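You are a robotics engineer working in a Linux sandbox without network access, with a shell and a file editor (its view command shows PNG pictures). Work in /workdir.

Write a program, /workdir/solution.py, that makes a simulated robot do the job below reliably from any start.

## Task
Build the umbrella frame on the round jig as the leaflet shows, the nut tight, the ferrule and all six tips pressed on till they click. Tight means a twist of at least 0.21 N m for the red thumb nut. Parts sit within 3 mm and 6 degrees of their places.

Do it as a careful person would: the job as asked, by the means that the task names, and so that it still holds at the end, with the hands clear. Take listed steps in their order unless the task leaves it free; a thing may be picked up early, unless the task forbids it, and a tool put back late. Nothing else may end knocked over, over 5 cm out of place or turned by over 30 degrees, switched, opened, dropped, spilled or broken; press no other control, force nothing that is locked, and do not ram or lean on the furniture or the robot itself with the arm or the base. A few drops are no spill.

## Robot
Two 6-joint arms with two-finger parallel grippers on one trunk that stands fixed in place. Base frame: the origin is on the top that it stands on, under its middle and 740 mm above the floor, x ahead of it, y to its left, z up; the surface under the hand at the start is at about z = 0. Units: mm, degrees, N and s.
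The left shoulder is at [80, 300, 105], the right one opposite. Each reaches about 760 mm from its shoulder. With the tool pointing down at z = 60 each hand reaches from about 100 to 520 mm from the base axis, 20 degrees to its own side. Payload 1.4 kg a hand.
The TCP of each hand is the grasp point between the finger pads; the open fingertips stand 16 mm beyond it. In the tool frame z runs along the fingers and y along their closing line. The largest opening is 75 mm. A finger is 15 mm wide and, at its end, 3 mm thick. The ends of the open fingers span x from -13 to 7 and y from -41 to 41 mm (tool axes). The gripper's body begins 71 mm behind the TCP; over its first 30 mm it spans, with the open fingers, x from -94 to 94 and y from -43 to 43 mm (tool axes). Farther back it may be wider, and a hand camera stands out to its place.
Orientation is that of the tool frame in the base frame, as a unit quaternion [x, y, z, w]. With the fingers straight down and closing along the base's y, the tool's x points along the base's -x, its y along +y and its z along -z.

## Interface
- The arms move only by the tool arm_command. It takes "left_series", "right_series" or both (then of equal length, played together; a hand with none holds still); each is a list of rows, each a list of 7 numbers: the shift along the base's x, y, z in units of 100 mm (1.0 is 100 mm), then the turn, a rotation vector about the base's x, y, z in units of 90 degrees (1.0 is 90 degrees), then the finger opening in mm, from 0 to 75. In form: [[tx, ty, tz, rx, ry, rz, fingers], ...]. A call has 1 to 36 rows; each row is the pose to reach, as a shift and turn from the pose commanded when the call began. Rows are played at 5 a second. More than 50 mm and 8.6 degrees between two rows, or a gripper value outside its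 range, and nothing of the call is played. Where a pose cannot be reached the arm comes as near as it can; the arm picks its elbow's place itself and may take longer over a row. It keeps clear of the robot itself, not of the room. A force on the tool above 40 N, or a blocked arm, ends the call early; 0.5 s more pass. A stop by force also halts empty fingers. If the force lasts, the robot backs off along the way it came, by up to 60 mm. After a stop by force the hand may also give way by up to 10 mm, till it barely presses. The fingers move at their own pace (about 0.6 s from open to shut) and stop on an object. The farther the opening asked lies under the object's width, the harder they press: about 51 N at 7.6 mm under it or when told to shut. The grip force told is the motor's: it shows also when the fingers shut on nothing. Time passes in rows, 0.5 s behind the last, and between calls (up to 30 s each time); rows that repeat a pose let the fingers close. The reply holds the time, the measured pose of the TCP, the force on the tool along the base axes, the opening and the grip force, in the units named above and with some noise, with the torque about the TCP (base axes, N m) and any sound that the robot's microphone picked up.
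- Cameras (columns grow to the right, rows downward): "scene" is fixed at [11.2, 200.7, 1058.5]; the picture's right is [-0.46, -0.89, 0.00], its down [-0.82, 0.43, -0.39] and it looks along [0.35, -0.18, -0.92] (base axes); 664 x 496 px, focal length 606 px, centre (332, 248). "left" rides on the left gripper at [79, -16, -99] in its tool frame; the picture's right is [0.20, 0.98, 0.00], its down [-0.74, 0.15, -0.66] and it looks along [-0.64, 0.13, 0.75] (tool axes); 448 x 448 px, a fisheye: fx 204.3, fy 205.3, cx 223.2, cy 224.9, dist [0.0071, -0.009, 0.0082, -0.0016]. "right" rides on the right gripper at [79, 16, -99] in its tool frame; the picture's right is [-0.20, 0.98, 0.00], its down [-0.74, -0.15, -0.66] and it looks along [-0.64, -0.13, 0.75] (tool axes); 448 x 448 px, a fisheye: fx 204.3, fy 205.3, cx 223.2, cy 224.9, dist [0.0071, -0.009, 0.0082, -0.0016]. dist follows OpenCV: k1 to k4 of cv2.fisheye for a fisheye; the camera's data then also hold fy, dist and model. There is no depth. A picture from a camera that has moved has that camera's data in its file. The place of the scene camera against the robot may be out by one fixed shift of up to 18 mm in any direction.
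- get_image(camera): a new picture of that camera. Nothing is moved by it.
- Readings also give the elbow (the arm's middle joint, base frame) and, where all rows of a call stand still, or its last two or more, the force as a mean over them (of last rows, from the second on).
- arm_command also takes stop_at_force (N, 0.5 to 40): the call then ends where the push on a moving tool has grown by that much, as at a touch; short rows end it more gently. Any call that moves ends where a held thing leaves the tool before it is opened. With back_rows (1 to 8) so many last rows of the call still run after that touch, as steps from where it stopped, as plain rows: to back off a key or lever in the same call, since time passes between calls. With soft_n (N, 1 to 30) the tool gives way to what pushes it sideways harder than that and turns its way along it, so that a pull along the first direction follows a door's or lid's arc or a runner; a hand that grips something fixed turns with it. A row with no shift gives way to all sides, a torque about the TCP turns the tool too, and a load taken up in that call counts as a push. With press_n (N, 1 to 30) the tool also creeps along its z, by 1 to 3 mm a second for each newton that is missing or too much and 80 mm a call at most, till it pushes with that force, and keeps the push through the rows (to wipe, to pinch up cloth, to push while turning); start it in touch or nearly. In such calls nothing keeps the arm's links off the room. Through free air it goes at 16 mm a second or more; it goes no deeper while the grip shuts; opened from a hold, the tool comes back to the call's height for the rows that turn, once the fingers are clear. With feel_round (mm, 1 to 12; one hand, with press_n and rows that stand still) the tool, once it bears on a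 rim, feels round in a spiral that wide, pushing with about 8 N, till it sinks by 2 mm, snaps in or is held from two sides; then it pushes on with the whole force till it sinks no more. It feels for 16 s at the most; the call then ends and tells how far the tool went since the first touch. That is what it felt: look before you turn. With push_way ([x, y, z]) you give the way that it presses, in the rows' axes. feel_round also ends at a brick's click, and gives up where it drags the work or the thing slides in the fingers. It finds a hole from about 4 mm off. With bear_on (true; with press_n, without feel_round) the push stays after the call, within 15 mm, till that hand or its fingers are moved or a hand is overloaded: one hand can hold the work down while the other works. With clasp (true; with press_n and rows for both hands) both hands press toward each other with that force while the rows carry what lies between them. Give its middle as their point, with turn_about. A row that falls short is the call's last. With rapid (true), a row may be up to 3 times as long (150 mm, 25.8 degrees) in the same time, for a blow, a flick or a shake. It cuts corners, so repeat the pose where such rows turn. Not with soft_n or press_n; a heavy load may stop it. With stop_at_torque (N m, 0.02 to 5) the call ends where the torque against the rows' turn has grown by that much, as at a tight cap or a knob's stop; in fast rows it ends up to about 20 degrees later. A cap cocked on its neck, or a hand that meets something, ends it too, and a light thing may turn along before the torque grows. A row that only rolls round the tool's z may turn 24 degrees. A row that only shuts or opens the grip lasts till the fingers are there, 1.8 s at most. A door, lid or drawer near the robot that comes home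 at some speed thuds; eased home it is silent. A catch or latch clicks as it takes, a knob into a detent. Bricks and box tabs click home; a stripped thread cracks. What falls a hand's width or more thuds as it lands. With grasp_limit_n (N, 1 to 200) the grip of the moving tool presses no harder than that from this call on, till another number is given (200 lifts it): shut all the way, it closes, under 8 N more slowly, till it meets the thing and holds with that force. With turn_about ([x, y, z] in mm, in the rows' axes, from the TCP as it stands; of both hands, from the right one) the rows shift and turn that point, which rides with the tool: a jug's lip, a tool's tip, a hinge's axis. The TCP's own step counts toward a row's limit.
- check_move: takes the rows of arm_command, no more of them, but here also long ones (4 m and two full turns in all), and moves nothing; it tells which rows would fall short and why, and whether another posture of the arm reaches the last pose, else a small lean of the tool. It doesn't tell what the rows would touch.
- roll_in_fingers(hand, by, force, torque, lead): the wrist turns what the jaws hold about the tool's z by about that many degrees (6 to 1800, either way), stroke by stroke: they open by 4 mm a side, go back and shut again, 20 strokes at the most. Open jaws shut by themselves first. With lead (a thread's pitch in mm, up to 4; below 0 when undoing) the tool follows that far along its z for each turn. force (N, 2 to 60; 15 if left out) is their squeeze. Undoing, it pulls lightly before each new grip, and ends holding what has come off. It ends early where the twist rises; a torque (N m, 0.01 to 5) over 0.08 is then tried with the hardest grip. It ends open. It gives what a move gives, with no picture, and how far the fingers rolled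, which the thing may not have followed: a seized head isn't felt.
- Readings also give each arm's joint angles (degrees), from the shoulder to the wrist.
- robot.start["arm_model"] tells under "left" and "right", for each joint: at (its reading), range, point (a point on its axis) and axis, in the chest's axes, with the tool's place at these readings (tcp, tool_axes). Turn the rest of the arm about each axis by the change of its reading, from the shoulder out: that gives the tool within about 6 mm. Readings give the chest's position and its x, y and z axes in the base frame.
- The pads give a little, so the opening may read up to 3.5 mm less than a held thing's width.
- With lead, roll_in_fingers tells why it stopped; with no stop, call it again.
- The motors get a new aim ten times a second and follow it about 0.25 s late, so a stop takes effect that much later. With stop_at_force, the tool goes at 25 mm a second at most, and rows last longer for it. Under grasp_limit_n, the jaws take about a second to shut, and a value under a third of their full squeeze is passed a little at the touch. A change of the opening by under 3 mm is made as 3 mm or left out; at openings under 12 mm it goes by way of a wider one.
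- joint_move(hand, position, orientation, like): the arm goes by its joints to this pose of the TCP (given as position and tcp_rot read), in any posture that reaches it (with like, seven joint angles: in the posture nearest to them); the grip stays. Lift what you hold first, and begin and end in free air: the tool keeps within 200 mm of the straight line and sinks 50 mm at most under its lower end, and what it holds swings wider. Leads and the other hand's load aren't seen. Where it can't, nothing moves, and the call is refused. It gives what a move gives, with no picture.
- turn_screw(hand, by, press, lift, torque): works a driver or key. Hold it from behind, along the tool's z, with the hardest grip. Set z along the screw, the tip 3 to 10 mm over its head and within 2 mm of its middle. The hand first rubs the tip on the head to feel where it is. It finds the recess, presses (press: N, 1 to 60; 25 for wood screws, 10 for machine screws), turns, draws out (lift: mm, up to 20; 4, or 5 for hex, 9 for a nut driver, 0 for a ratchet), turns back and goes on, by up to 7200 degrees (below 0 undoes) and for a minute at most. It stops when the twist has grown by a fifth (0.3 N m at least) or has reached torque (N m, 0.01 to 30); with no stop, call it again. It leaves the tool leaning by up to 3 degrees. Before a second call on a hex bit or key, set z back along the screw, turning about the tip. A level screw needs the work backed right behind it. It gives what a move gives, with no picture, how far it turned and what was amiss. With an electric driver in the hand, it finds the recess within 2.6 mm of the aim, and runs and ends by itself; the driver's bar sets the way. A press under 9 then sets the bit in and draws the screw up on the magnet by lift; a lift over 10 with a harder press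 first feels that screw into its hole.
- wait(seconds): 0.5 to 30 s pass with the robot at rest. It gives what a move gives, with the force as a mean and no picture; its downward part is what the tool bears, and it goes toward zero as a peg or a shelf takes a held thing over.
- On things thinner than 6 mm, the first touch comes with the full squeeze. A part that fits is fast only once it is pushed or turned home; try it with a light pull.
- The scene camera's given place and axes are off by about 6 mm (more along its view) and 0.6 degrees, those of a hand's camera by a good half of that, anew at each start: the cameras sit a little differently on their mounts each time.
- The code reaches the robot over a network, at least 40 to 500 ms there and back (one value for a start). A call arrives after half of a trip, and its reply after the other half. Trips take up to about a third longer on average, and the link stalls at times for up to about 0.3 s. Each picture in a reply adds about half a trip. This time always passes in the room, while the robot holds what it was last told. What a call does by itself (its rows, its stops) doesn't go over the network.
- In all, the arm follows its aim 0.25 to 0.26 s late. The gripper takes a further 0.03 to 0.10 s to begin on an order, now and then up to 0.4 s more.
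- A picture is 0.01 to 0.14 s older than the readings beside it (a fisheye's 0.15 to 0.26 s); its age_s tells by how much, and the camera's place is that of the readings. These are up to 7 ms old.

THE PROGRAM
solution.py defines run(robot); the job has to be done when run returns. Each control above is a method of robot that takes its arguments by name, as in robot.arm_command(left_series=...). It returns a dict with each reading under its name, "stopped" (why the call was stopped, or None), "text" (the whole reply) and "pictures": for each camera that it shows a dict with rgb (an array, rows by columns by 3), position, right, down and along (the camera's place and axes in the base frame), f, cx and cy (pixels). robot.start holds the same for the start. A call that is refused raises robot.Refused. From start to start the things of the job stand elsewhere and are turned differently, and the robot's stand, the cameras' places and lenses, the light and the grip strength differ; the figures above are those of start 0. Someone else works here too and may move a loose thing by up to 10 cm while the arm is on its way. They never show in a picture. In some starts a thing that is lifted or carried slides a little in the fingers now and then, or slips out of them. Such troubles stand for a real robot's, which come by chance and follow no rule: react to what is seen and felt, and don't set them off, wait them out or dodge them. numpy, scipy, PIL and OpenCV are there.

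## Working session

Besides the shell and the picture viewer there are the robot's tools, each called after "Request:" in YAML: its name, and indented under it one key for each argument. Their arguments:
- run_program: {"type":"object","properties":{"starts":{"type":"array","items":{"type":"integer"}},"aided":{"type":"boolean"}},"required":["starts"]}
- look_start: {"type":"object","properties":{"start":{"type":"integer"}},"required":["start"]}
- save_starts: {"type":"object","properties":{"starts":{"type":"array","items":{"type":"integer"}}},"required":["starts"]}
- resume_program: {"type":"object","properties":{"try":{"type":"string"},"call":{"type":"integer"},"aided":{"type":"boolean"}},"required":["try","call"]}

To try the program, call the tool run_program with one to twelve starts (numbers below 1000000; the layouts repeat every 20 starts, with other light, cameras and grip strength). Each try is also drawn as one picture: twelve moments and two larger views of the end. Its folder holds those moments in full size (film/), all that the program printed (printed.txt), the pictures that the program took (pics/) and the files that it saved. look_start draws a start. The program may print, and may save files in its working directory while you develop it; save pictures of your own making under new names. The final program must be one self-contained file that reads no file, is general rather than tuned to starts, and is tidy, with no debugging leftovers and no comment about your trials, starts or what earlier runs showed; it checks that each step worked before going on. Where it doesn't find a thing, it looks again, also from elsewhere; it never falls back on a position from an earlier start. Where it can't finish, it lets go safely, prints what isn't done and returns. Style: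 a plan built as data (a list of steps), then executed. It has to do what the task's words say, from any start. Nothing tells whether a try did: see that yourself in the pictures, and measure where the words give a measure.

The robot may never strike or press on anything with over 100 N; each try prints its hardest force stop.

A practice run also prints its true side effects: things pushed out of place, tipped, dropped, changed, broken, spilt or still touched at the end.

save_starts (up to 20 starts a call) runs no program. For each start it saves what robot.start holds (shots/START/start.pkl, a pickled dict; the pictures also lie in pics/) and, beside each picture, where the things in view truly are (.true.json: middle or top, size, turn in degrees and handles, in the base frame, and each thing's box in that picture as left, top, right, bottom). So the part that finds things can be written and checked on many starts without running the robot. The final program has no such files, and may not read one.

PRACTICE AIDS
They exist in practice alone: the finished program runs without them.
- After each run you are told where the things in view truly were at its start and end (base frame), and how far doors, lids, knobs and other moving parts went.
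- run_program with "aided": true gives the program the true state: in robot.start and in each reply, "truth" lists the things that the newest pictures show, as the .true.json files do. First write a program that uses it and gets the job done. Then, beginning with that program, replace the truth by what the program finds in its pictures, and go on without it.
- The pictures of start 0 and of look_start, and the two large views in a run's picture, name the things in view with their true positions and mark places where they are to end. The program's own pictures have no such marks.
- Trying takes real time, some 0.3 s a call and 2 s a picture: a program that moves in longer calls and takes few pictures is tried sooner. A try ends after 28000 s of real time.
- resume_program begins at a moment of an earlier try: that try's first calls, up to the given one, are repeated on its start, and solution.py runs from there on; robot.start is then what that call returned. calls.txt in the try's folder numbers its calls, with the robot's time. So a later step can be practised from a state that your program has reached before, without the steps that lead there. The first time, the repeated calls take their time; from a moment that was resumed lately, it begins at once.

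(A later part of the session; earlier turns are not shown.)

```bash
cd /workdir; wc -l p?_*.py; cat p7_work.py
```

```text
   356 p1_geo.py
   127 p2_fit.py
   161 p3_models.py
   419 p4_arm.py
   395 p5_see.py
   181 p6_plan.py
   639 p7_work.py
  2278 total
from p6_plan import *


# ---------------------------------------------------------------- taking and setting down

IN_HAND = (1.0, 0.3, 1.5, 0.5, 2.0, 0.5)
PLAY = {SHAFT: (0.2, 0.2, 0.2, 0.3, 0.3, 1.5), CROWN: (0.2, 0.2, 0.3, 0.3, 0.3, 1.5), RIB: (0.6, 0.4, 0.4, 0.8, 0.6, 1.2)}


def feel_for_top(arm, T, height):
    """Touches the top that should lie `height` below the fingers at pose T. Returns how much higher it is."""
    for depth in height + np.array([3, 5, 7]):
        arm.glide(shift(z=-depth) @ T, mm=3)
        if (arm.hand.pose - arm.aim())[2, 3] > 1.5:
            break
    return (arm.hand.pose - T)[2, 3] + height


def take(cell, carry):
    arm, part, kind, source = carry.arm, carry.part, carry.part.kind, carry.source
    park(cell.other(arm))
    way, hold = pose(source.way), carry.take_turn @ carry.hold
    arm.opening, cell.focus = source.width + SPARE_OPENING, part.middle()
    arm.travel(arm.backward(way @ part.pose @ hold))
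    before = part.pose
    match = fit_on_top(part, arm.picture(), cell.bodies, (3, 3, min(part.radius / 15, 2), 0.3, 0.3, 3))
    say('take',kind.name,arm.name,CALLS[0],'match %.2f'%match,motion(inverse(before)@part.pose).round(1))
    if match < 0.5:
        raise Setback(f"the {kind.name} is not where it was seen")
    arm.retreat = [shift(z=8) @ way @ part.pose @ hold]
    arm.settle(shift(z=9) @ part.pose @ hold, Z, 1.2)
    if kind.rails:
        dz=feel_for_top(arm, part.pose @ hold, kind.rails + SPARE_HEIGHT); say('  top %.1f'%dz,arm.reading('ft_force'))
        part.pose = shift(z=dz) @ part.pose
    for lift in (0, 1, 2) if kind.rails else [0]:
        if kind.rails:
            arm.settle(shift(z=4 + lift) @ part.pose @ hold, Z, 1.0)
        arm.glide(shift(z=lift) @ part.pose @ hold, mm=3)
        miss = place(inverse(arm.hand.pose) @ part.pose, kind.holds[0]) - place(inverse(carry.hold), kind.holds[0])
        arm.grip(0)
        say('  miss',miss.round(1),'width',arm.width,'F',arm.reading('ft_force'))
        if arm.holds(kind) and arm.width < source.width + (5 if source.rough else 2):
            break
        arm.grip(source.width + SPARE_OPENING)
    else:
        raise Setback(f"the grip on the {kind.name} failed")
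    cell.bodies.remove(part)
    arm.load, part.parent = part, arm.hand
    arm.carry = carry._replace(berth=Berth(kind, part.pose, None, source.way), put_turn=carry.take_turn)
    part.pose = part.expected = pose(miss * [1, 0, 1]) @ inverse(carry.hold)
    arm.withdraw()


def let_go(cell, arm, T, base):
    """Leaves the held part at pose T in the base's frame."""
    part = arm.load
    arm.load, part.parent, part.pose, part.expected = None, base, T, T
    arm.grip(max(part.kind.width, arm.width) + SPARE_OPENING)
    cell.bodies.append(part)


SLIDES = [shift(z=np.arange(0, 23, 2)), combine(shift([-6, -3, 3, 6]), shift(z=np.arange(-6, 16, 3))),
          combine(shift(z=[0, 4, 8]), spin(Y, [-30, -20, -12, -6, 6, 12, 20, 30]))]
SWINGS = shift(-15.5) @ spin(Z, np.arange(-4.5, 4.6, 1.5)) @ shift(15.5)


def pivot_in_hand(arm):
    """Hangs the held part, as last known, from a frame between the pads whose z is the way that it would slide."""
    up = arm.hand.pose[2]
    pads = shift(z=10) @ spin(Y, np.degrees(np.arctan2(-up[0], -up[2])))
    arm.load.parent, arm.load.pose = Frame(pads, arm.hand), inverse(pads) @ arm.load.expected
    return arm.load.parent


def sights_of(cell, pictures, bodies, load=None):
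    others = [*cell.bodies, load] if load else cell.bodies
    return [Sight(picture, body, [*picture.robot, *others]) for body in bodies for picture in pictures]


def joint_match(sights):
    return np.average([sight.match for sight in sights], weights=[len(sight.points) + 1 for sight in sights])


def fits_from(starts, frame, sights, free):
    """Fits anew from each of these shifts of one frame. Returns the matches with that frame's poses."""
    before, tries = {other: other.pose for other in free}, []
    for start in starts:
        frame.pose = frame.pose @ start
        fit(sights, free, (4, 3, 2), 0.5)
        tries.append((joint_match(sights), frame.pose))
        for other in free:
            other.pose = before[other]
    return tries


def find_in_hand(cell, arm, pictures, cameras):
    """Checks whether the held part has slid in the fingers, and notes where it is now."""
    part, pivot, tries = arm.load, pivot_in_hand(arm), []
    sights = sights_of(cell, pictures, [part], part)
    for slides in SLIDES:
        for match, T in fits_from(slides, pivot, sights, {pivot: IN_HAND, **cameras}):
            moved = length(motion(inverse(pivot.pose) @ T) * [2, 1, 1, 0.5, 0.5, 0.5])
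            tries.append((match - 0.004 * moved, moved, T @ part.pose))
        match, moved, T = max(tries, key=lambda entry: entry[0])
        if match > 0.72:
            break
    if moved > 2 and match > max(tries[0][0] + 0.05, 0.5):
        say('  SLID',motion(shift(z=-10)@T@inverse(part.expected)@shift(z=10)).round(1),'%.2f %.2f'%(tries[0][0],match))
        part.expected = T


def find_work(cell, pictures, base, load=None):
    """Measures where the jig and the parts up to `base` are in the first picture's view of the room.
    Returns how uncertain the places of the other pictures' cameras still are."""
    cameras = {picture.parent: pose_spread(3, 0.7) for picture in pictures[1:]}
    work = base.chain()
    for body in work[:-1]:
        body.pose = body.expected
    ribs = [body for body in work[:-1] if body.kind is RIB]
    steady = work[work.index(ribs[0]) + 1:] if ribs else work
    known = fit(sights_of(cell, pictures, steady, load), {cell.jig: pose_spread(2, 0.4), **cameras}, (7, 4, 2))
    cameras = {frame: known[frame] + np.diag(pose_spread(0.3, 0.05) ** 2) for frame in cameras}
    for rib in ribs:
        tries = fits_from(SWINGS, rib, sights_of(cell, pictures, [rib], load), {rib: PLAY[RIB], **cameras})
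        rib.pose = max(tries, key=lambda entry: entry[0])[1]
    return cameras


def locate(cell, arm, part, spread):
    """Measures a part on the shaft by one hand's camera. Returns how well it matches."""
    sights = sights_of(cell, [arm.picture()], part.chain())
    part.parent.pose, part.pose = part.parent.expected, part.expected
    fit(sights, {part: spread, part.parent: PLAY[SHAFT], cell.jig: pose_spread(2, 0.4)}, (6, 4, 2, 1.5), 0.5)
    return sights[0].match


def watch(cell, arm, base=None, witness=None):
    """Measures the held part and the work that it goes on, by the hand's own camera and by the witness's."""
    part, work = arm.load, base.chain() if base else []
    pictures = [eye.picture() for eye in (arm, witness) if eye]
    find_in_hand(cell, arm, pictures, find_work(cell, pictures, base, part) if base else {})
    free = {pivot_in_hand(arm): IN_HAND, **{picture.parent: pose_spread(3, 0.7) for picture in pictures[1:]},
            **{body: PLAY[body.kind] if body.parent else pose_spread(2, 0.4) for body in work}}
    sights = sights_of(cell, pictures, [part, *work], part)
    fit(sights, free, (4, 3, 2, 1.5), 0.5)
    part.hang(arm.hand)
    for p in pictures: p.scene=[(b.shape,b.world()) for b in [part,*work]+[b for b in cell.bodies if b not in work]]; p.n=1+len(work)
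    if joint_match(sights[:len(pictures)]) < 0.45:
        raise Setback(f"the {part.kind.name} does not show in the hand")
    of_base = sights[len(pictures):2 * len(pictures)]
    if sum(len(sight.points) for sight in of_base) > 30 and max(sight.match for sight in of_base) < 0.35:
        raise Setback(f"what the {part.kind.name} goes on is out of its place")
    return [sight.match for sight in sights]


def set_down(cell, carry):
    """Sets the held part on the table. One that was taken in a rough grip is looked for afterwards."""
    arm, berth, part = carry.arm, carry.berth, carry.part
    goal = berth.pose @ carry.put_turn
    arm.travel(arm.backward(pose(berth.way) @ goal @ inverse(part.pose)))
    if not carry.source.rough:
        watch(cell, arm)
    arm.retreat = [pose(berth.way + 8 * Z) @ goal @ inverse(part.pose)]
    arm.settle(shift(z=9) @ goal @ inverse(part.pose), Z, 1.5)
    arm.glide(shift(z=-1) @ goal @ inverse(part.pose), mm=3)
    say('  set down',motion(inverse(goal)@part.world()).round(1),arm.reading('ft_force'))
    let_go(cell, arm, goal, None)
    arm.withdraw()
    if carry.source.rough:
        pictures = look(cell, part.middle(), 170)
        cell.bodies.remove(part)
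        take_stock(cell, pictures, [part.middle()])


# ---------------------------------------------------------------- mounting

class Fitting:
    """A held part on its way into its seat. Distances count outward from the seat, along its z."""

    def __init__(self, cell, carry, base, step):
        self.cell, self.arm, self.part, self.turn = cell, carry.arm, carry.arm.load, carry.put_turn
        self.base, self.step, self.witness = base, step, None

    def seat(self):
        return self.base.world() @ self.step.seat

    def way(self):
        return self.seat()[:3, 2]

    def tool(self, distance, aside=(0, 0)):
        return self.seat() @ shift(*aside, distance) @ self.turn @ inverse(self.part.pose)

    def offset(self):
        return motion(inverse(self.seat()) @ self.part.world() @ inverse(self.turn))

    def advance(self, mm, pace=2.0):
        self.arm.retreat = [pose((self.step.clear + 22 - self.offset()[2]) * self.way()) @ self.arm.aim()]
        self.arm.glide(pose(-mm * self.way()) @ self.arm.aim(), mm=pace)

    def watch(self):
        matches = watch(self.cell, self.arm, self.base, self.witness)
        say('  watch',CALLS[0],' '.join('%d'%(m*100) for m in matches),(self.offset()-[0,0,self.step.mouth,0,0,0]).round(1),'inhand',motion(self.part.pose@inverse(self.part.expected))[[0,1,2,4]].round(1),true_note(self))

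    def post_witness(self):
        """Brings the other hand's camera to where it best adds to what the hand's own camera will show."""
        cell, arm, step = self.cell, self.arm, self.step
        other = cell.other(arm)
        far, near = (arm.backward(self.tool(distance)) for distance in (step.mouth, 0))
        pushing = near + arm.strain(near, self.seat()[:3, 3], -step.force * self.way()) * np.array([[0], [0.7], [1.4]])
        arm.claims = [far, *pushing]
        hand = Body(arm.hand.shape, self.tool(step.mouth + 4))
        part = Part(self.part.kind, hand.pose @ self.part.pose)

        def information(eye, tool):
            blockers = [hand, Body(eye.hand.shape, tool), *cell.bodies, *(arm.limbs() if eye is other else ())]
            return Sight(eye.lens.copy(tool @ eye.mount, None), part, blockers).information()

        known = information(arm, hand.pose) + np.eye(3)
        postures = clear_ones(cell, other, side_views(other, place(self.seat(), step.mouth * Z)), 12)
        doubts = [(np.trace(np.linalg.inv(known + information(other, other.forward(q)))), k, q)
                  for k, q in enumerate(itertools.islice(postures, 80))]
        arm.claims = []
        if doubts:
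            say('  witness',len(doubts),'%.2f -> %.2f'%(np.trace(np.linalg.inv(known))**.5,min(doubts)[0]**.5),min(doubts)[1],min(doubts)[2].round(),((other.forward(min(doubts)[2])@other.mount)[:3,3]-place(self.seat(),step.mouth*Z)).round())
            other.travel(min(doubts)[2])
            self.witness = other

    def line_up(self, aside=(0, 0)):
        for _ in range(3):
            self.arm.settle(self.tool(self.step.mouth + 4, aside), self.way(), 1.5)
            self.watch()
            miss = length(self.offset()[:2] - aside)
            if miss < 2:
                break
        if miss > 0.7:
            self.arm.settle(self.tool(self.step.mouth + 4, aside), self.way(), 0.7)

    def come_near(self):
        arm, step = self.arm, self.step
        arm.travel(arm.backward(self.tool(step.clear + 22)))
        self.post_witness()
        arm.retreat = [arm.aim()]
        arm.approach(self.tool(step.clear + 14), self.way())
        say('  first tilt %.0f'%angle_between(arm.aim()[:3,2],-Z),arm.goal.round())
        self.watch()
        if step.clear > step.mouth:
            arm.approach(self.tool(step.clear + 5), self.way())
            self.advance(step.clear - step.mouth - 8, 6)

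    def entries(self, depth=4.0):
        """Leads the part into the mouth time after time, and yields whenever it has gone in that deep."""
        for aside in [(0, 0)] * 4 + [(1, 0), (-1, 0), (0, 1), (0, -1)]:
            self.line_up(aside)
            self.advance(self.offset()[2] - self.step.mouth + 8)
            say('  enter',(self.offset()-[0,0,self.step.mouth,0,0,0]).round(1),self.arm.reading('ft_force'),self.cell.sounds)
            self.watch()
            if self.offset()[2] < self.step.mouth - depth:
                yield
        raise Setback(f"the {self.part.kind.name} does not go on")


def slide_home(fitting):
    next(fitting.entries())
    for _ in range(3):
        fitting.advance(fitting.offset()[2] + 1.5, 4)
        say('  home',fitting.offset().round(1),fitting.arm.reading('ft_force'),fitting.cell.sounds)
        if fitting.offset()[2] < 1.5:
            return 0
    raise Setback(f"the {fitting.part.kind.name} does not slide home")


def set_on_thread(fitting):
    next(fitting.entries())
    for _ in range(4):
        before = fitting.offset()[2]
        fitting.advance(4)
        say('  nut',fitting.offset().round(1),fitting.arm.reading('ft_force'),fitting.cell.sounds)
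        if before - fitting.offset()[2] < 1.5:
            break
    fitting.watch()
    return fitting.offset()[2]


def set_on(fitting):
    next(fitting.entries())
    fitting.advance(fitting.offset()[2])
    return 2.5


def push(arm, point, way, usual):
    """Pushes along the way, harder and harder, till the part snaps home. Past the usual force the hand rocks,
    to free a part that jams. It gives up where the part is held back from the first, or by nothing at all."""
    start, sounds = arm.aim(), arm.cell.sounds
    across = np.linalg.svd([way])[2][1:]
    sounds.clear()

    def gone():
        return (arm.hand.pose - start)[:3, 3] @ way

    def unstrained():
        return arm.backward(pose(np.clip(gone(), 0, 16) * way) @ start)

    for force in np.arange(4, arm.strength(arm.goal, point, way) + 3, 2):
        rocking = 3 * np.r_[across, -across] if force > usual else []
        q = unstrained()
        rows = arm.rows_through([q + arm.strain(q, point, force * way + aside) for aside in [*rocking, 0]], 15, 2)
        stop = arm.play(np.r_[rows, rows[-1:]])
        d=(arm.hand.pose-start)[:3,3]; F=np.array(arm.reading('ft_force'))
        say(' ',force,CALLS[0],'%.1f %.1f %.1f'%(d@way,length(d-d@way*way),length(turn_vector(inverse(start)@arm.hand.pose))),(arm.goal-arm.joints()).round(0),'F %.1f %.1f'%(-F@way,length(F-F@way*way)),sounds,stop or '')
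        if "snap" in sounds or stop or gone() > 4 + force or (force > 7 and gone() < -0.7):
< truncated lines 319-326 >
...art.world(), fitting.part.kind.holds[0]), -fitting.way(), fitting.step.force + 2):
            return 0


class Press(collections.namedtuple("Press", "name part force")):
    """Grips a part that has been set on, from above, and pushes it down till it clicks."""

    def run(self, cell):
        part = cell.placed[self.part]
        berth = Berth(part.kind, part.world(), part.kind.turns, 30 * Z, self.force)
        holds = np.array([shift(z=16) @ pinch(tilt, 7) for tilt in range(-12, 43, 3)])
        arm, tool = best_tool(cell, berth, holds, [body for body in cell.bodies if body is not part])
        say('press',self.part,arm.name,arm.backward(tool).round(),arm.strength(arm.backward(tool),berth.pose[:3,3],-Z))
        park(cell.other(arm))
        arm.opening, hold = part.kind.width + SPARE_OPENING, inverse(part.world()) @ tool
        arm.travel(arm.backward(pose(berth.way) @ tool))
        match = locate(cell, arm, part, (0.3, 0.3, 1.5, 1, 1, 0.01))
        say('  seen',match,motion(inverse(tool)@part.world()@hold).round(1))
        if match < 0.45:
            raise Setback(f"the {self.part} does not show in its place")
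        arm.retreat = [arm.aim()]
        arm.settle(shift(z=5) @ part.world() @ hold, Z, 0.8)
        arm.glide(part.world() @ hold, mm=2)
        arm.grip(0)
        if not (arm.holds(part.kind) and push(arm, place(part.world(), 16 * Z), -Z, self.force)):
            raise Setback(f"the {self.part} did not click")
        cell.done.add(self.name)
        part.pose = part.expected = part.expected @ shift(z=-2.5)
        arm.grip(part.kind.width + SPARE_OPENING)
        arm.withdraw()


def swings(cell, pictures):
    """For each rib that the pictures show, how far its end is from the middle of its fork."""
    found = {}
    for rib in [part for part in cell.placed.values() if part.parent and part.kind is RIB]:
        find_work(cell, pictures, rib)
        sights = sights_of(cell, pictures, [rib])
        fit(sights, {rib: PLAY[RIB]}, (2,), 0.5)
        if joint_match(sights) > 0.5 and sum(len(sight.points) for sight in sights) > 25:
            found[rib] = place(inverse(rib.expected) @ rib.pose, 133 * X)[1]
        rib.pose = rib.expected
    say('  swings',CALLS[0],np.round(list(found.values()),1))
    return found


class Straighten(collections.namedtuple("Straighten", "name within")):
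    """Brings ribs that lie aside back to the middle of their forks, by pinching them there."""

    def run(self, cell):
        for _ in range(8):
            found = swings(cell, look(cell, cell.jig.pose[:3, 3] + 100 * Z, 220, elevation=80))
            rib = max(found, key=lambda rib: abs(found[rib]), default=None)
            if not rib or abs(found[rib]) < self.within:
                return
            self.pinch(cell, rib)
        raise Setback("the ribs do not stay in the middle of their forks")

    @staticmethod
    def pinch(cell, rib):
        berth = Berth(RIB, rib.world(), np.eye(4)[None], 25 * Z)
        holds = combine(shift([104, 64, 48]), spin(Z, [0, 180]), np.array([pinch(tilt, 4) for tilt in range(-42, 73, 6)]))
        arm, tool = best_tool(cell, berth, holds, [body for body in cell.bodies if body is not rib])
        park(cell.other(arm))
        arm.opening, hold = RIB.width + SPARE_OPENING + 4, inverse(rib.world()) @ tool
        arm.travel(arm.backward(pose(berth.way) @ tool))
        arm.retreat = [arm.aim()]
        arm.approach(shift(z=18) @ tool, Z)
        find_work(cell, [arm.picture()], rib.parent)
        arm.settle(rib.world() @ hold, Z, 0.7)
        arm.grip(RIB.width - 2)
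        arm.grip(RIB.width + SPARE_OPENING)
        arm.withdraw()


def longest_stroke(cell, arm, hold, poses, bodies):
    """The longest clear turn of the hand round the nut at these poses, clockwise from above: its first and last heading."""
    yaws, costs = np.arange(0, -360, -5.0), np.zeros(72)
    for T in poses:
        berth = Berth(NUT, T, None, 6 * Z)
        q, cost = berth.postures(arm, T @ spin(Z, yaws) @ hold)
        costs[np.isinf(cost) | (arm.slack(q).min(0) < 8)] = np.inf
        if np.isfinite(costs).any():
            costs[np.isfinite(costs)] += berth.crowding(cell, arm, q[:, np.isfinite(costs)], bodies)
    runs = [list(run) for clear, run in itertools.groupby(range(144), lambda i: costs[i % 72] < 1.5) if clear]
    run = max(runs, key=len, default=[0])
    return -5.0 * run[0], -5.0 * run[-1]


def nut_height(cell, arm, nut):
    """Measures how high the nut is on the shaft."""
    if locate(cell, arm, nut, (0.2, 0.2, 2, 0.3, 0.3, 0.01)) < 0.45:
        raise Setback("the nut does not show on the shaft")
    nut.pose = nut.expected = shift(z=nut.pose[2, 3])
    return nut.pose[2, 3]


def untwist(cell, arm, nut):
    """Tightening drags the frame round within its play in the jig; this turns it back gently by the nut."""
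    arm.grip(0)
    for _ in range(5):
        twist = np.degrees(np.median([*swings(cell, [arm.picture()]).values()] or 0) / 148)
        if twist > -0.3:
            break
        rows = arm.rows_along([nut.world() @ spin(Z, -twist) @ inverse(nut.world()) @ arm.aim()], degrees=1)
        stop = arm.play(np.r_[rows, rows[-1:]], stop_at_torque=0.15)
        say('  untwist %.1f'%twist,arm.reading('moment'),stop)
        if stop or abs(arm.reading("moment")[2]) > 0.2:
            break
    arm.grip(NUT.width + SPARE_OPENING)


class Tighten(collections.namedtuple("Tighten", "name nut height torque")):
    """Turns the nut down, stroke by stroke, till it is at that height on the shaft and twice resists with that torque."""

    def run(self, cell):
        nut, options = cell.placed[self.nut], []
        bodies, low = [body for body in cell.bodies if body is not nut], nut.parent.world() @ shift(z=self.height)
        for arm, tilt in itertools.product(cell.arms, range(0, 49, 6)):
            hold = pose(NUT.holds[0]) @ pinch(tilt, 5.5)
            first, last = longest_stroke(cell, arm, hold, [nut.world(), low], bodies)
            options.append((first - last - tilt / 2, arm, hold, first, last))
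        _, arm, hold, first, last = max(options, key=lambda option: option[0])
        say('  strokes',arm.name,first,last,angle_between(hold[:3,2],-Z))
        if first - last < 30:
            raise Setback("there is no room to turn the nut")

        def tool(yaw):
            return nut.world() @ spin(Z, yaw) @ hold

        def arc(start, end, step):
            return arm.backward(tool(np.linspace(start, end, int(abs(end - start) / step) + 2)[1:]))

        park(cell.other(arm))
        arm.opening, stops = NUT.width + SPARE_OPENING, 0
        arm.travel(arm.backward(shift(z=40) @ tool(first)))
        nut_height(cell, arm, nut)
        arm.retreat = [shift(z=40) @ tool(first)]
        arm.settle(shift(z=12) @ tool(first), Z, 1.2)
        arm.glide(tool(first), mm=3)
        for _ in range(int(5000 / (first - last))):
            gap = nut_height(cell, arm, nut) - self.height
            arm.grip(0)
            if not arm.holds(NUT):
                raise Setback("the grip on the nut failed")
            stop = arm.play(arc(first, last, 3 if gap < 1 else 7)[:36], stop_at_torque=self.torque)
            say('  stroke',CALLS[0],'gap %.2f'%gap,arm.reading('moment'),arm.reading('ft_force'),stop and stop[:18],cell.sounds)
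            stops = stops + 1 if stop and "torque" in stop and gap < 1 else 0
            arm.grip(NUT.width + SPARE_OPENING)
            arm.retreat = [shift(z=40) @ arm.aim()]
            if stops == 2:
                cell.done.add(self.name)
                untwist(cell, arm, nut)
                return arm.withdraw()
            arm.move(arc(first - (first + 20 - heading((inverse(nut.world()) @ arm.aim() @ inverse(hold))[:, 0])) % 360 + 20, first, 7.5))
            arm.retreat = [shift(z=40) @ arm.aim()]
        raise Setback("the nut does not get tight")


def shows_in_place(cell, part, arms):
    """Whether a mounted part shows in its seat, to the cameras of these arms or else from some other side."""
    views = itertools.chain(([arm.picture()] for arm in arms),
                            (look(cell, part.middle(), 190, elevation=55, turn=turn) for turn in (0, -60, 60)))
    for pictures in filter(None, views):
        find_work(cell, pictures, part)
        sights = sights_of(cell, pictures, [part])
        fit(sights, {part: (0.6, 0.6, 1.5, 1, 1, 1.5)}, (4, 3, 2), 0.5)
        say('  after',CALLS[0],'%.2f'%sights[0].match,len(sights[0].points),motion(inverse(part.expected)@part.pose).round(1))
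        part.pose = part.expected
        if joint_match(sights) > 0.55:
            return True
    return False


class Mount(collections.namedtuple("Mount", "name kind base seat mouth clear finish force", defaults=[0])):
    """Mounts a part at `seat` in the frame of an earlier one. It meets its counterpart at the distance
    `mouth` from the seat, and is free of it at the distance `clear`."""

    def berth(self, base):
        seat = base.world() @ self.seat
        return Berth(self.kind, seat, self.kind.turns, (self.clear + 22) * seat[:3, 2], self.force)

    def bring(self, cell):
        base = cell.placed[self.base]
        berth = self.berth(base)
        carry = plan_carry(cell, cell.loose(self.kind), berth)
        if carry.berth is not berth:
            take(cell, carry)
            set_down(cell, carry)
            carry = plan_carry(cell, cell.loose(self.kind), berth, stages=False)
        if np.isinf(carry.cost):
            raise Setback(f"no grip serves for the {self.name}")
        take(cell, carry)
        fitting, arm = Fitting(cell, carry, base, self), carry.arm
        try:
            fitting.come_near()
            gap = self.finish(fitting)
        except Setback:
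            if arm.holds(self.kind) or self.force:
                raise
            gap = 0  # It has slipped out, and may have fallen into its seat.
        cell.placed[self.name], cell.focus = carry.part, arm.hand.pose[:3, 3] * [1, 1, 0]
        let_go(cell, arm, self.seat @ shift(z=gap), base)
        arm.withdraw()
        return arm

    def run(self, cell):
        arms = [] if self.name in cell.placed else [self.bring(cell)]
        if not shows_in_place(cell, cell.placed[self.name], arms):
            cell.bodies.remove(cell.placed.pop(self.name))
            raise Setback(f"the {self.name} did not stay in its place")
        for arm in arms:
            park(cell.other(arm))


class MakeRoom(collections.namedtuple("MakeRoom", "name coming later")):
    """Moves the parts of the later steps away from where the coming ones would bar the hand from them."""

    def run(self, cell):
        bases = dict(cell.placed)
        for step in self.coming:
            bases[step.name] = Part(step.kind, step.seat, bases[step.base])
        coming = [bases[step.name] for step in self.coming]
        for step in self.later:
            berth = step.berth(bases[step.base])
            for part in cell.loose(step.kind):
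                if take_cost(cell, part, coming) >= max(take_cost(cell, part, []) + 1, 5):
                    carry = plan_carry(cell, [part], berth, direct=False, later=[b for b in coming if b is not bases.get(step.name)])
                    if np.isfinite(carry.cost):
                        take(cell, carry)
                        set_down(cell, carry)


class Survey(collections.namedtuple("Survey", "name")):
    """Looks round, calibrates the arms on the jig and finds all the parts."""

    def run(self, cell):
        if not cell.jig:
            jig, samples = survey(cell)
            refine_calibration(cell, jig, samples)
            behind = jig.pose[:3, 3] + [200, 0, 80]
            overviews = [picture for picture in cell.pictures if picture.inside(picture.project(behind), 60)]
            cell.jig = cell.placed["jig"] = jig
            cell.bodies += [jig, find_leaflet(jig, overviews[::len(overviews) // 6 + 1])[1]]
        take_stock(cell, cell.pictures)
        cell.unseen = []


RIBS = [Mount(f"rib {k + 1}", RIB, "crown", spin(Z, 60 * k) @ shift(15.5, 0, 11), 9, 9, slide_home) for k in range(6)]
TOP = [Mount("cover", COVER, "shaft", shift(z=99), 41, 41, slide_home),
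       Mount("washer", WASHER, "shaft", shift(z=107), 33, 33, slide_home),
       Mount("nut", NUT, "shaft", shift(z=115), 25, 25, set_on_thread),
       Mount("ferrule", FERRULE, "shaft", shift(z=128), 12, 12, set_on)]
TIPS = [Mount(f"tip {k + 1}", TIP, f"rib {k + 1}", shift(120) @ spin(Y, 90), 13, 13, press_on, 10) for k in range(6)]
PLAN = [Survey("look round"),
        Mount("shaft", SHAFT, "jig", shift(z=15.2), 25, 25, slide_home),
        Mount("runner", RUNNER, "shaft", shift(z=31), 68, 109, slide_home),
        Mount("spacer", SPACER, "shaft", shift(z=63), 36, 77, slide_home),
        Mount("crown", CROWN, "shaft", shift(z=83), 16, 57, slide_home),
        MakeRoom("room for the ribs", RIBS + TIPS, TOP + TIPS[:1]), *RIBS, *TOP[:3], Tighten("nut tight", "nut", 115, 0.3), TOP[3],
        Press("ferrule home", "ferrule", 22), *TIPS, Straighten("ribs straight", 2.2)]
TRIES = 5


def free_hands(cell):
    """Brings the hands back into free air, empty; a held part is set down where it came from."""
    for arm in cell.arms:
        if arm.load and not arm.holds(arm.load.kind):
            arm.load, cell.focus = None, arm.hand.pose[:3, 3] * [1, 1, 0]
        if not arm.load and not arm.opening:
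            arm.grip(arm.width + SPARE_OPENING)
        arm.withdraw()
    for arm in cell.arms:
        if arm.load:
            park(cell.other(arm))
            set_down(cell, arm.carry)


def recover(cell):
    """After a setback: frees the hands, finds what has gone astray, and has the next try go another way."""
    for arm in cell.arms:
        arm.shunned.append(arm.goal)
    free_hands(cell)
    if cell.focus is not None:
        look_again(cell, cell.focus)


def attempt(cell, step):
    """Carries out a step, in several tries if need be. Returns whether it is done."""
    for again in [False] + [True] * (TRIES - 1):
        try:
            if again:
                recover(cell)
            if step.name not in cell.done:
                step.run(cell)
        except (Setback, ValueError) as setback:
            print(f"{step.name}: {setback}")
            trouble(cell,step,setback)
        else:
            for arm in cell.arms:
                arm.shunned = []
            finished(cell,step)
            return True
    return step.name in cell.done


def stand_clear(cell):
    for _ in range(TRIES):
        try:
            free_hands(cell)
            for arm in cell.arms:
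                park(arm)
            return
        except Setback as setback:
            print(f"standing clear: {setback}")


def run(robot):
    cell = Cell(robot)
    left = list(itertools.dropwhile(lambda step: attempt(cell, step), PLAN))
    stand_clear(cell)
    print("Not done: " + ", ".join(step.name for step in left) if left else "The umbrella frame is built.")
```

```bash
cd /workdir; sed -n 312,332p p7_work.py; cat dv.py; cat p6_plan.py
```

```text
    arm.play(arm.rows_through([arm.backward(pose(-2 * way) @ arm.forward(unstrained()))], 20, 4))
    return "snap" in sounds


def press_on(fitting):
    for _ in fitting.entries(1.8):
        if push(fitting.arm, place(fitting.part.world(), fitting.part.kind.holds[0]), -fitting.way(), fitting.step.force + 2):
            return 0


class Press(collections.namedtuple("Press", "name part force")):
    """Grips a part that has been set on, from above, and pushes it down till it clicks."""

    def run(self, cell):
        part = cell.placed[self.part]
        berth = Berth(part.kind, part.world(), part.kind.turns, 30 * Z, self.force)
        holds = np.array([shift(z=16) @ pinch(tilt, 7) for tilt in range(-12, 43, 3)])
        arm, tool = best_tool(cell, berth, holds, [body for body in cell.bodies if body is not part])
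        say('press',self.part,arm.name,arm.backward(tool).round(),arm.strength(arm.backward(tool),berth.pose[:3,3],-Z))
        park(cell.other(arm))
        arm.opening, hold = part.kind.width + SPARE_OPENING, inverse(part.world()) @ tool
"""loads all modules and the dev tail into one namespace"""
import os,re,sys,glob
os.environ['OMP_NUM_THREADS']='1'
from dev import save,crop,draw,rms,truth,plot,Fake
for _f in sorted(glob.glob('/workdir/p[0-9]_*.py'))+['/workdir/tdev.py']:
    exec(compile(re.sub(r'(?m)^from p\d\w* import \*$','',open(_f).read()),_f,'exec'),globals())
cv2.setNumThreads(1)
def got(run,name='stock.pkl'): return undump(glob.glob(f'/workdir/runs/{run}*/{name}')[0])
from p5_see import *


# ---------------------------------------------------------------- choosing grips

PAD = grid((-6, 2), (6.1, 16.1), 0.5).reshape(-1, 3)[:, [0, 2, 1]]
SPARE_OPENING, SPARE_HEIGHT = 12.0, 1.5
REGRIP_COST, ROUGH_COST, BLIND_COST, SHUN_COST = 5.0, 6.0, 4.0, 8.0


def pinch(tilt, depth):
    """The tool's pose about a point that it grips, tilted, with its fingers reaching `depth` below that point."""
    T = spin(Y, 180 - tilt)
    level = place(T, np.concatenate(finger_edges(0, 1)))[:, 2].min() + depth
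    pad = place(T, PAD)
    return shift(-pad[np.argsort(abs(pad[:, 2] - level))[:20], 0].mean(), 0, -level) @ T


def grips(part):
    """Poses of the tool on the part as it rests now, in the part's frame, and what each costs."""
    T, poses, costs = part.world(), [], []
    yaws = [heading(T[:, 0]) + 90] if part.upright() else heading(part.axis()) + np.array([0, 180])
    for rank, point in enumerate(place(T, part.kind.holds)):
        for yaw, tilt in itertools.product(yaws, np.arange(-42, 73, 6)):
            depth = min(point[2] - part.heights()[0] - part.kind.rails - SPARE_HEIGHT, 7)
            poses.append(inverse(T) @ pose(point) @ spin(Z, yaw) @ pinch(tilt, depth))
            costs.append((tilt / 35) ** 2 + 0.3 * rank)
    return np.array(poses), np.array(costs)


class Berth:
    """Where a part is taken from or brought to: its pose, the turns that leave it the same there,
    the straight way that leads out, and the force that it takes to go in."""

    def __init__(self, kind, pose, turns, way, force=0.0):
        self.kind, self.pose, self.turns, self.way, self.force = kind, pose, turns, way, force
        self.width, self.rough, self.sighted = kind.width, False, None

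    @classmethod
    def on_top(cls, part):
        rise = 30 + max(0, part.heights()[1] - place(part.world(), part.kind.holds)[:, 2].min())
        berth = cls(part.kind, part.world(), part.kind.turns if part.upright() else np.eye(4)[None], rise * Z)
        berth.sighted = part.middle()
        return berth

    @classmethod
    def last_resorts(cls, part):
        """Berths for taking a short lying part with the hand askew or leaning sideways, so that the part turns in the grip."""
        T, leans = part.world(), np.array([0] if part.kind.rails else [-16, -8, 0, 8, 16])
        axes = pose(place(T, part.kind.holds[0])) @ spin(Z, heading(part.axis()))
        manners = [(combine(spin(Z, [-20, -10, 0, 10, 20]), shift(z=0.16 * abs(leans)) @ spin(X, leans)), part.kind.width),
                   (spin(Z, np.arange(-90, 90, 10)), length(np.ptp(part.shape.points, axis=0)[1:]))]
        for turns, width in manners[:2 if part.heights()[0] < 5 else 1] if part.radius < 25 and not part.upright() else ():
            berth = cls.on_top(part)
            berth.turns, berth.width, berth.rough = inverse(T) @ axes @ turns @ inverse(axes) @ T, width, True
            yield berth

    def postures(self, arm, tools):
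        """The joint angles along the way for each of the tool's poses, and what they cost."""
        shares = np.linspace(3 / length(self.way), 1, 2 + int(length(self.way) / 18))
        q = arm.backward(pose(shares[:, None] * self.way)[:, None] @ tools)
        room = arm.slack(q).min(0)
        cost = (np.maximum(22 - room, 0) / 10) ** 2 + (length(tools[:, :3, 3] - arm.shoulder) / 500) ** 2
        cost += (q[0, :, 5] / 110) ** 2 + ((q[0, :, 4] - 90) / 70) ** 2
        cost += SHUN_COST * sum(np.exp(-(length(q - bad).min(0) / 30) ** 2) for bad in arm.shunned)
        fine = (room > 4) & (abs(np.diff(q, axis=0)).max((0, 2)) < 30)
        if self.force and fine.any():
            reserve = arm.strength(q[0, fine], self.pose[:3, 3], -unit(self.way)) / self.force
            cost[fine] += np.where(reserve > 1.15, (np.maximum(1.8 - reserve, 0) / 0.25) ** 2, np.inf)
        return q, np.where(fine, cost, np.inf)

    def crowding(self, cell, arm, q, bodies):
        """What it costs that the open hand comes near to things in these postures, or that they block its view."""
        gaps = cell.gaps(arm, q.reshape(-1, 6), self.width + SPARE_OPENING, bodies=[*bodies, Part(self.kind, self.pose)])
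        fingers, rest = gaps.reshape(2, len(q), -1).min(1)
        cost = np.where((fingers > 2) & (rest > 5), (np.maximum(14 - rest, 0) / 6) ** 2, np.inf)
        if self.sighted is not None:
            eyes = (arm.forward(q[-1]) @ arm.mount)[:, :3, 3]
            near = [body for body in bodies if length(body.middle() - self.sighted) < body.radius + 120]
            cost += BLIND_COST * np.any([body.hides(self.sighted, eyes, 3) for body in near], 0)
        return cost

    def costs(self, cell, arm, holds, bodies):
        """For each hold, the cost of the best turn and that turn. It is infinite where none is clear and in reach."""
        q, cost = self.postures(arm, combine(self.pose, self.turns, holds))
        pending = np.isfinite(cost)
        while True:
            turn = cost.reshape(len(self.turns), -1).argmin(0)
            best = turn * len(holds) + np.arange(len(holds))
            index = best[pending[best]]
            if not len(index):
                return cost[best], self.turns[turn]
            cost[index] += self.crowding(cell, arm, q[:, index], bodies)
            pending[index] = False


def offers(cell, berth, holds, bodies, among=None):
    """The costs and turns at a berth, by arm and hold; `among` tells which of these are worth trying."""
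    costs, turns = np.full((2, len(holds)), np.inf), np.zeros((2, len(holds), 4, 4))
    for i, arm in enumerate(cell.arms):
        index = np.arange(len(holds)) if among is None else np.flatnonzero(among[i])
        if len(index):
            costs[i, index], turns[i, index] = berth.costs(cell, arm, holds[index], bodies)
    return costs, turns


def best_tool(cell, berth, holds, bodies):
    """The arm and the pose of its tool that best serve at a berth."""
    costs, turns = offers(cell, berth, holds, bodies)
    i = np.unravel_index(costs.argmin(), costs.shape)
    if np.isinf(costs[i]):
        raise Setback(f"no hand gets at the {berth.kind.name}")
    return cell.arms[i[0]], berth.pose @ turns[i] @ holds[i[1]]


def take_cost(cell, part, later):
    """What the best plain grip on a resting part costs once the later things are there, too."""
    holds, costs = grips(part)
    return (offers(cell, Berth.on_top(part), holds, [body for body in [*cell.bodies, *later] if body is not part])[0] + costs).min()


def free_places(cell, part, bodies):
    """Poses in which the part could rest on the table as it does now, the handier ones first."""
    random = np.random.default_rng(0)
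    x, y, yaws = random.uniform((110, -480, 0), (480, 480, 360), (4000, 3)).T
    order = np.argsort(np.hypot(x - 260, y / 2) + random.uniform(0, 120, len(x)))
    poses = (shift(x, y) @ spin(Z, yaws) @ shift(*-part.middle()[:2], -part.heights()[0]) @ part.world())[order]
    for body in cell.stand, *bodies:
        points = place(inverse(body.world()) @ poses, part.kind.balls[::2, :3]).reshape(-1, 3)
        poses = poses[body.shape.distance(points, np.zeros(len(points)), 25).reshape(len(poses), -1).min(1, initial=25) > 20]
    return poses[length(poses[:, :2, 3] - cell.jig.pose[:2, 3]) > 150]


Carry = collections.namedtuple("Carry", "cost part arm hold source take_turn berth put_turn")


class Errand:
    """The ways to take a resting part and bring it to a berth. `later` are the things that will
    have been mounted by the time that it goes there."""

    def __init__(self, cell, part, source, berth, later):
        self.cell, self.part, self.source, self.berth = cell, part, source, berth
        self.holds, self.hold_costs = grips(part)
        bodies = [body for body in cell.bodies if body is not part]
        self.bodies = [*bodies, *later]
        self.take, self.take_turns = offers(cell, self.source, self.holds, bodies)
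        self.put, self.put_turns = offers(cell, berth, self.holds, self.bodies)
        self.take += self.hold_costs + source.rough * ROUGH_COST
        self.least_staged = self.take.min() + REGRIP_COST + (self.hold_costs + self.put).min() + 3

    def carry(self, goal, costs, turns, further):
        i = np.unravel_index((self.take + costs).argmin(), costs.shape)
        return Carry(self.take[i] + costs[i] + further, self.part, self.cell.arms[i[0]], self.holds[i[1]],
                     self.source, self.take_turns[i], goal, turns[i])

    def direct(self):
        return self.carry(self.berth, self.put, self.put_turns, np.inf if self.source.rough else 0)

    def staged(self):
        """Carries to places on the table from where another grip or hand brings the part to the berth."""
        for T in free_places(self.cell, self.part, self.bodies)[:300]:
            stage = Berth.on_top(Part(self.part.kind, T))
            stage.width = self.source.width
            costs, turns = offers(self.cell, stage, self.holds, self.bodies, np.isfinite(self.take) | np.isfinite(self.put))
            carry = self.carry(stage, costs, turns, REGRIP_COST + (costs + self.hold_costs + self.put).min())
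            if np.isfinite(carry.cost):
                yield carry


def plan_carry(cell, parts, berth, direct=True, stages=True, later=()):
    """The best way to bring one of the parts to the berth; or, if it needs a new grip, to a place on the table."""
    errands = [Errand(cell, part, source, berth, later) for part in parts
               for source in [Berth.on_top(part), *(Berth.last_resorts(part) if stages else ())]]
    if not errands:
        raise Setback(f"no loose {berth.kind.name} is known")
    best = min((errand.direct() for errand in errands), key=lambda carry: carry.cost)
    best = best if direct else best._replace(cost=np.inf)
    for errand in sorted(errands, key=lambda errand: errand.least_staged)[:3] if stages else ():
        if errand.least_staged < best.cost:
            best = min([best, *itertools.islice(errand.staged(), 20)], key=lambda carry: carry.cost)
    return best
```

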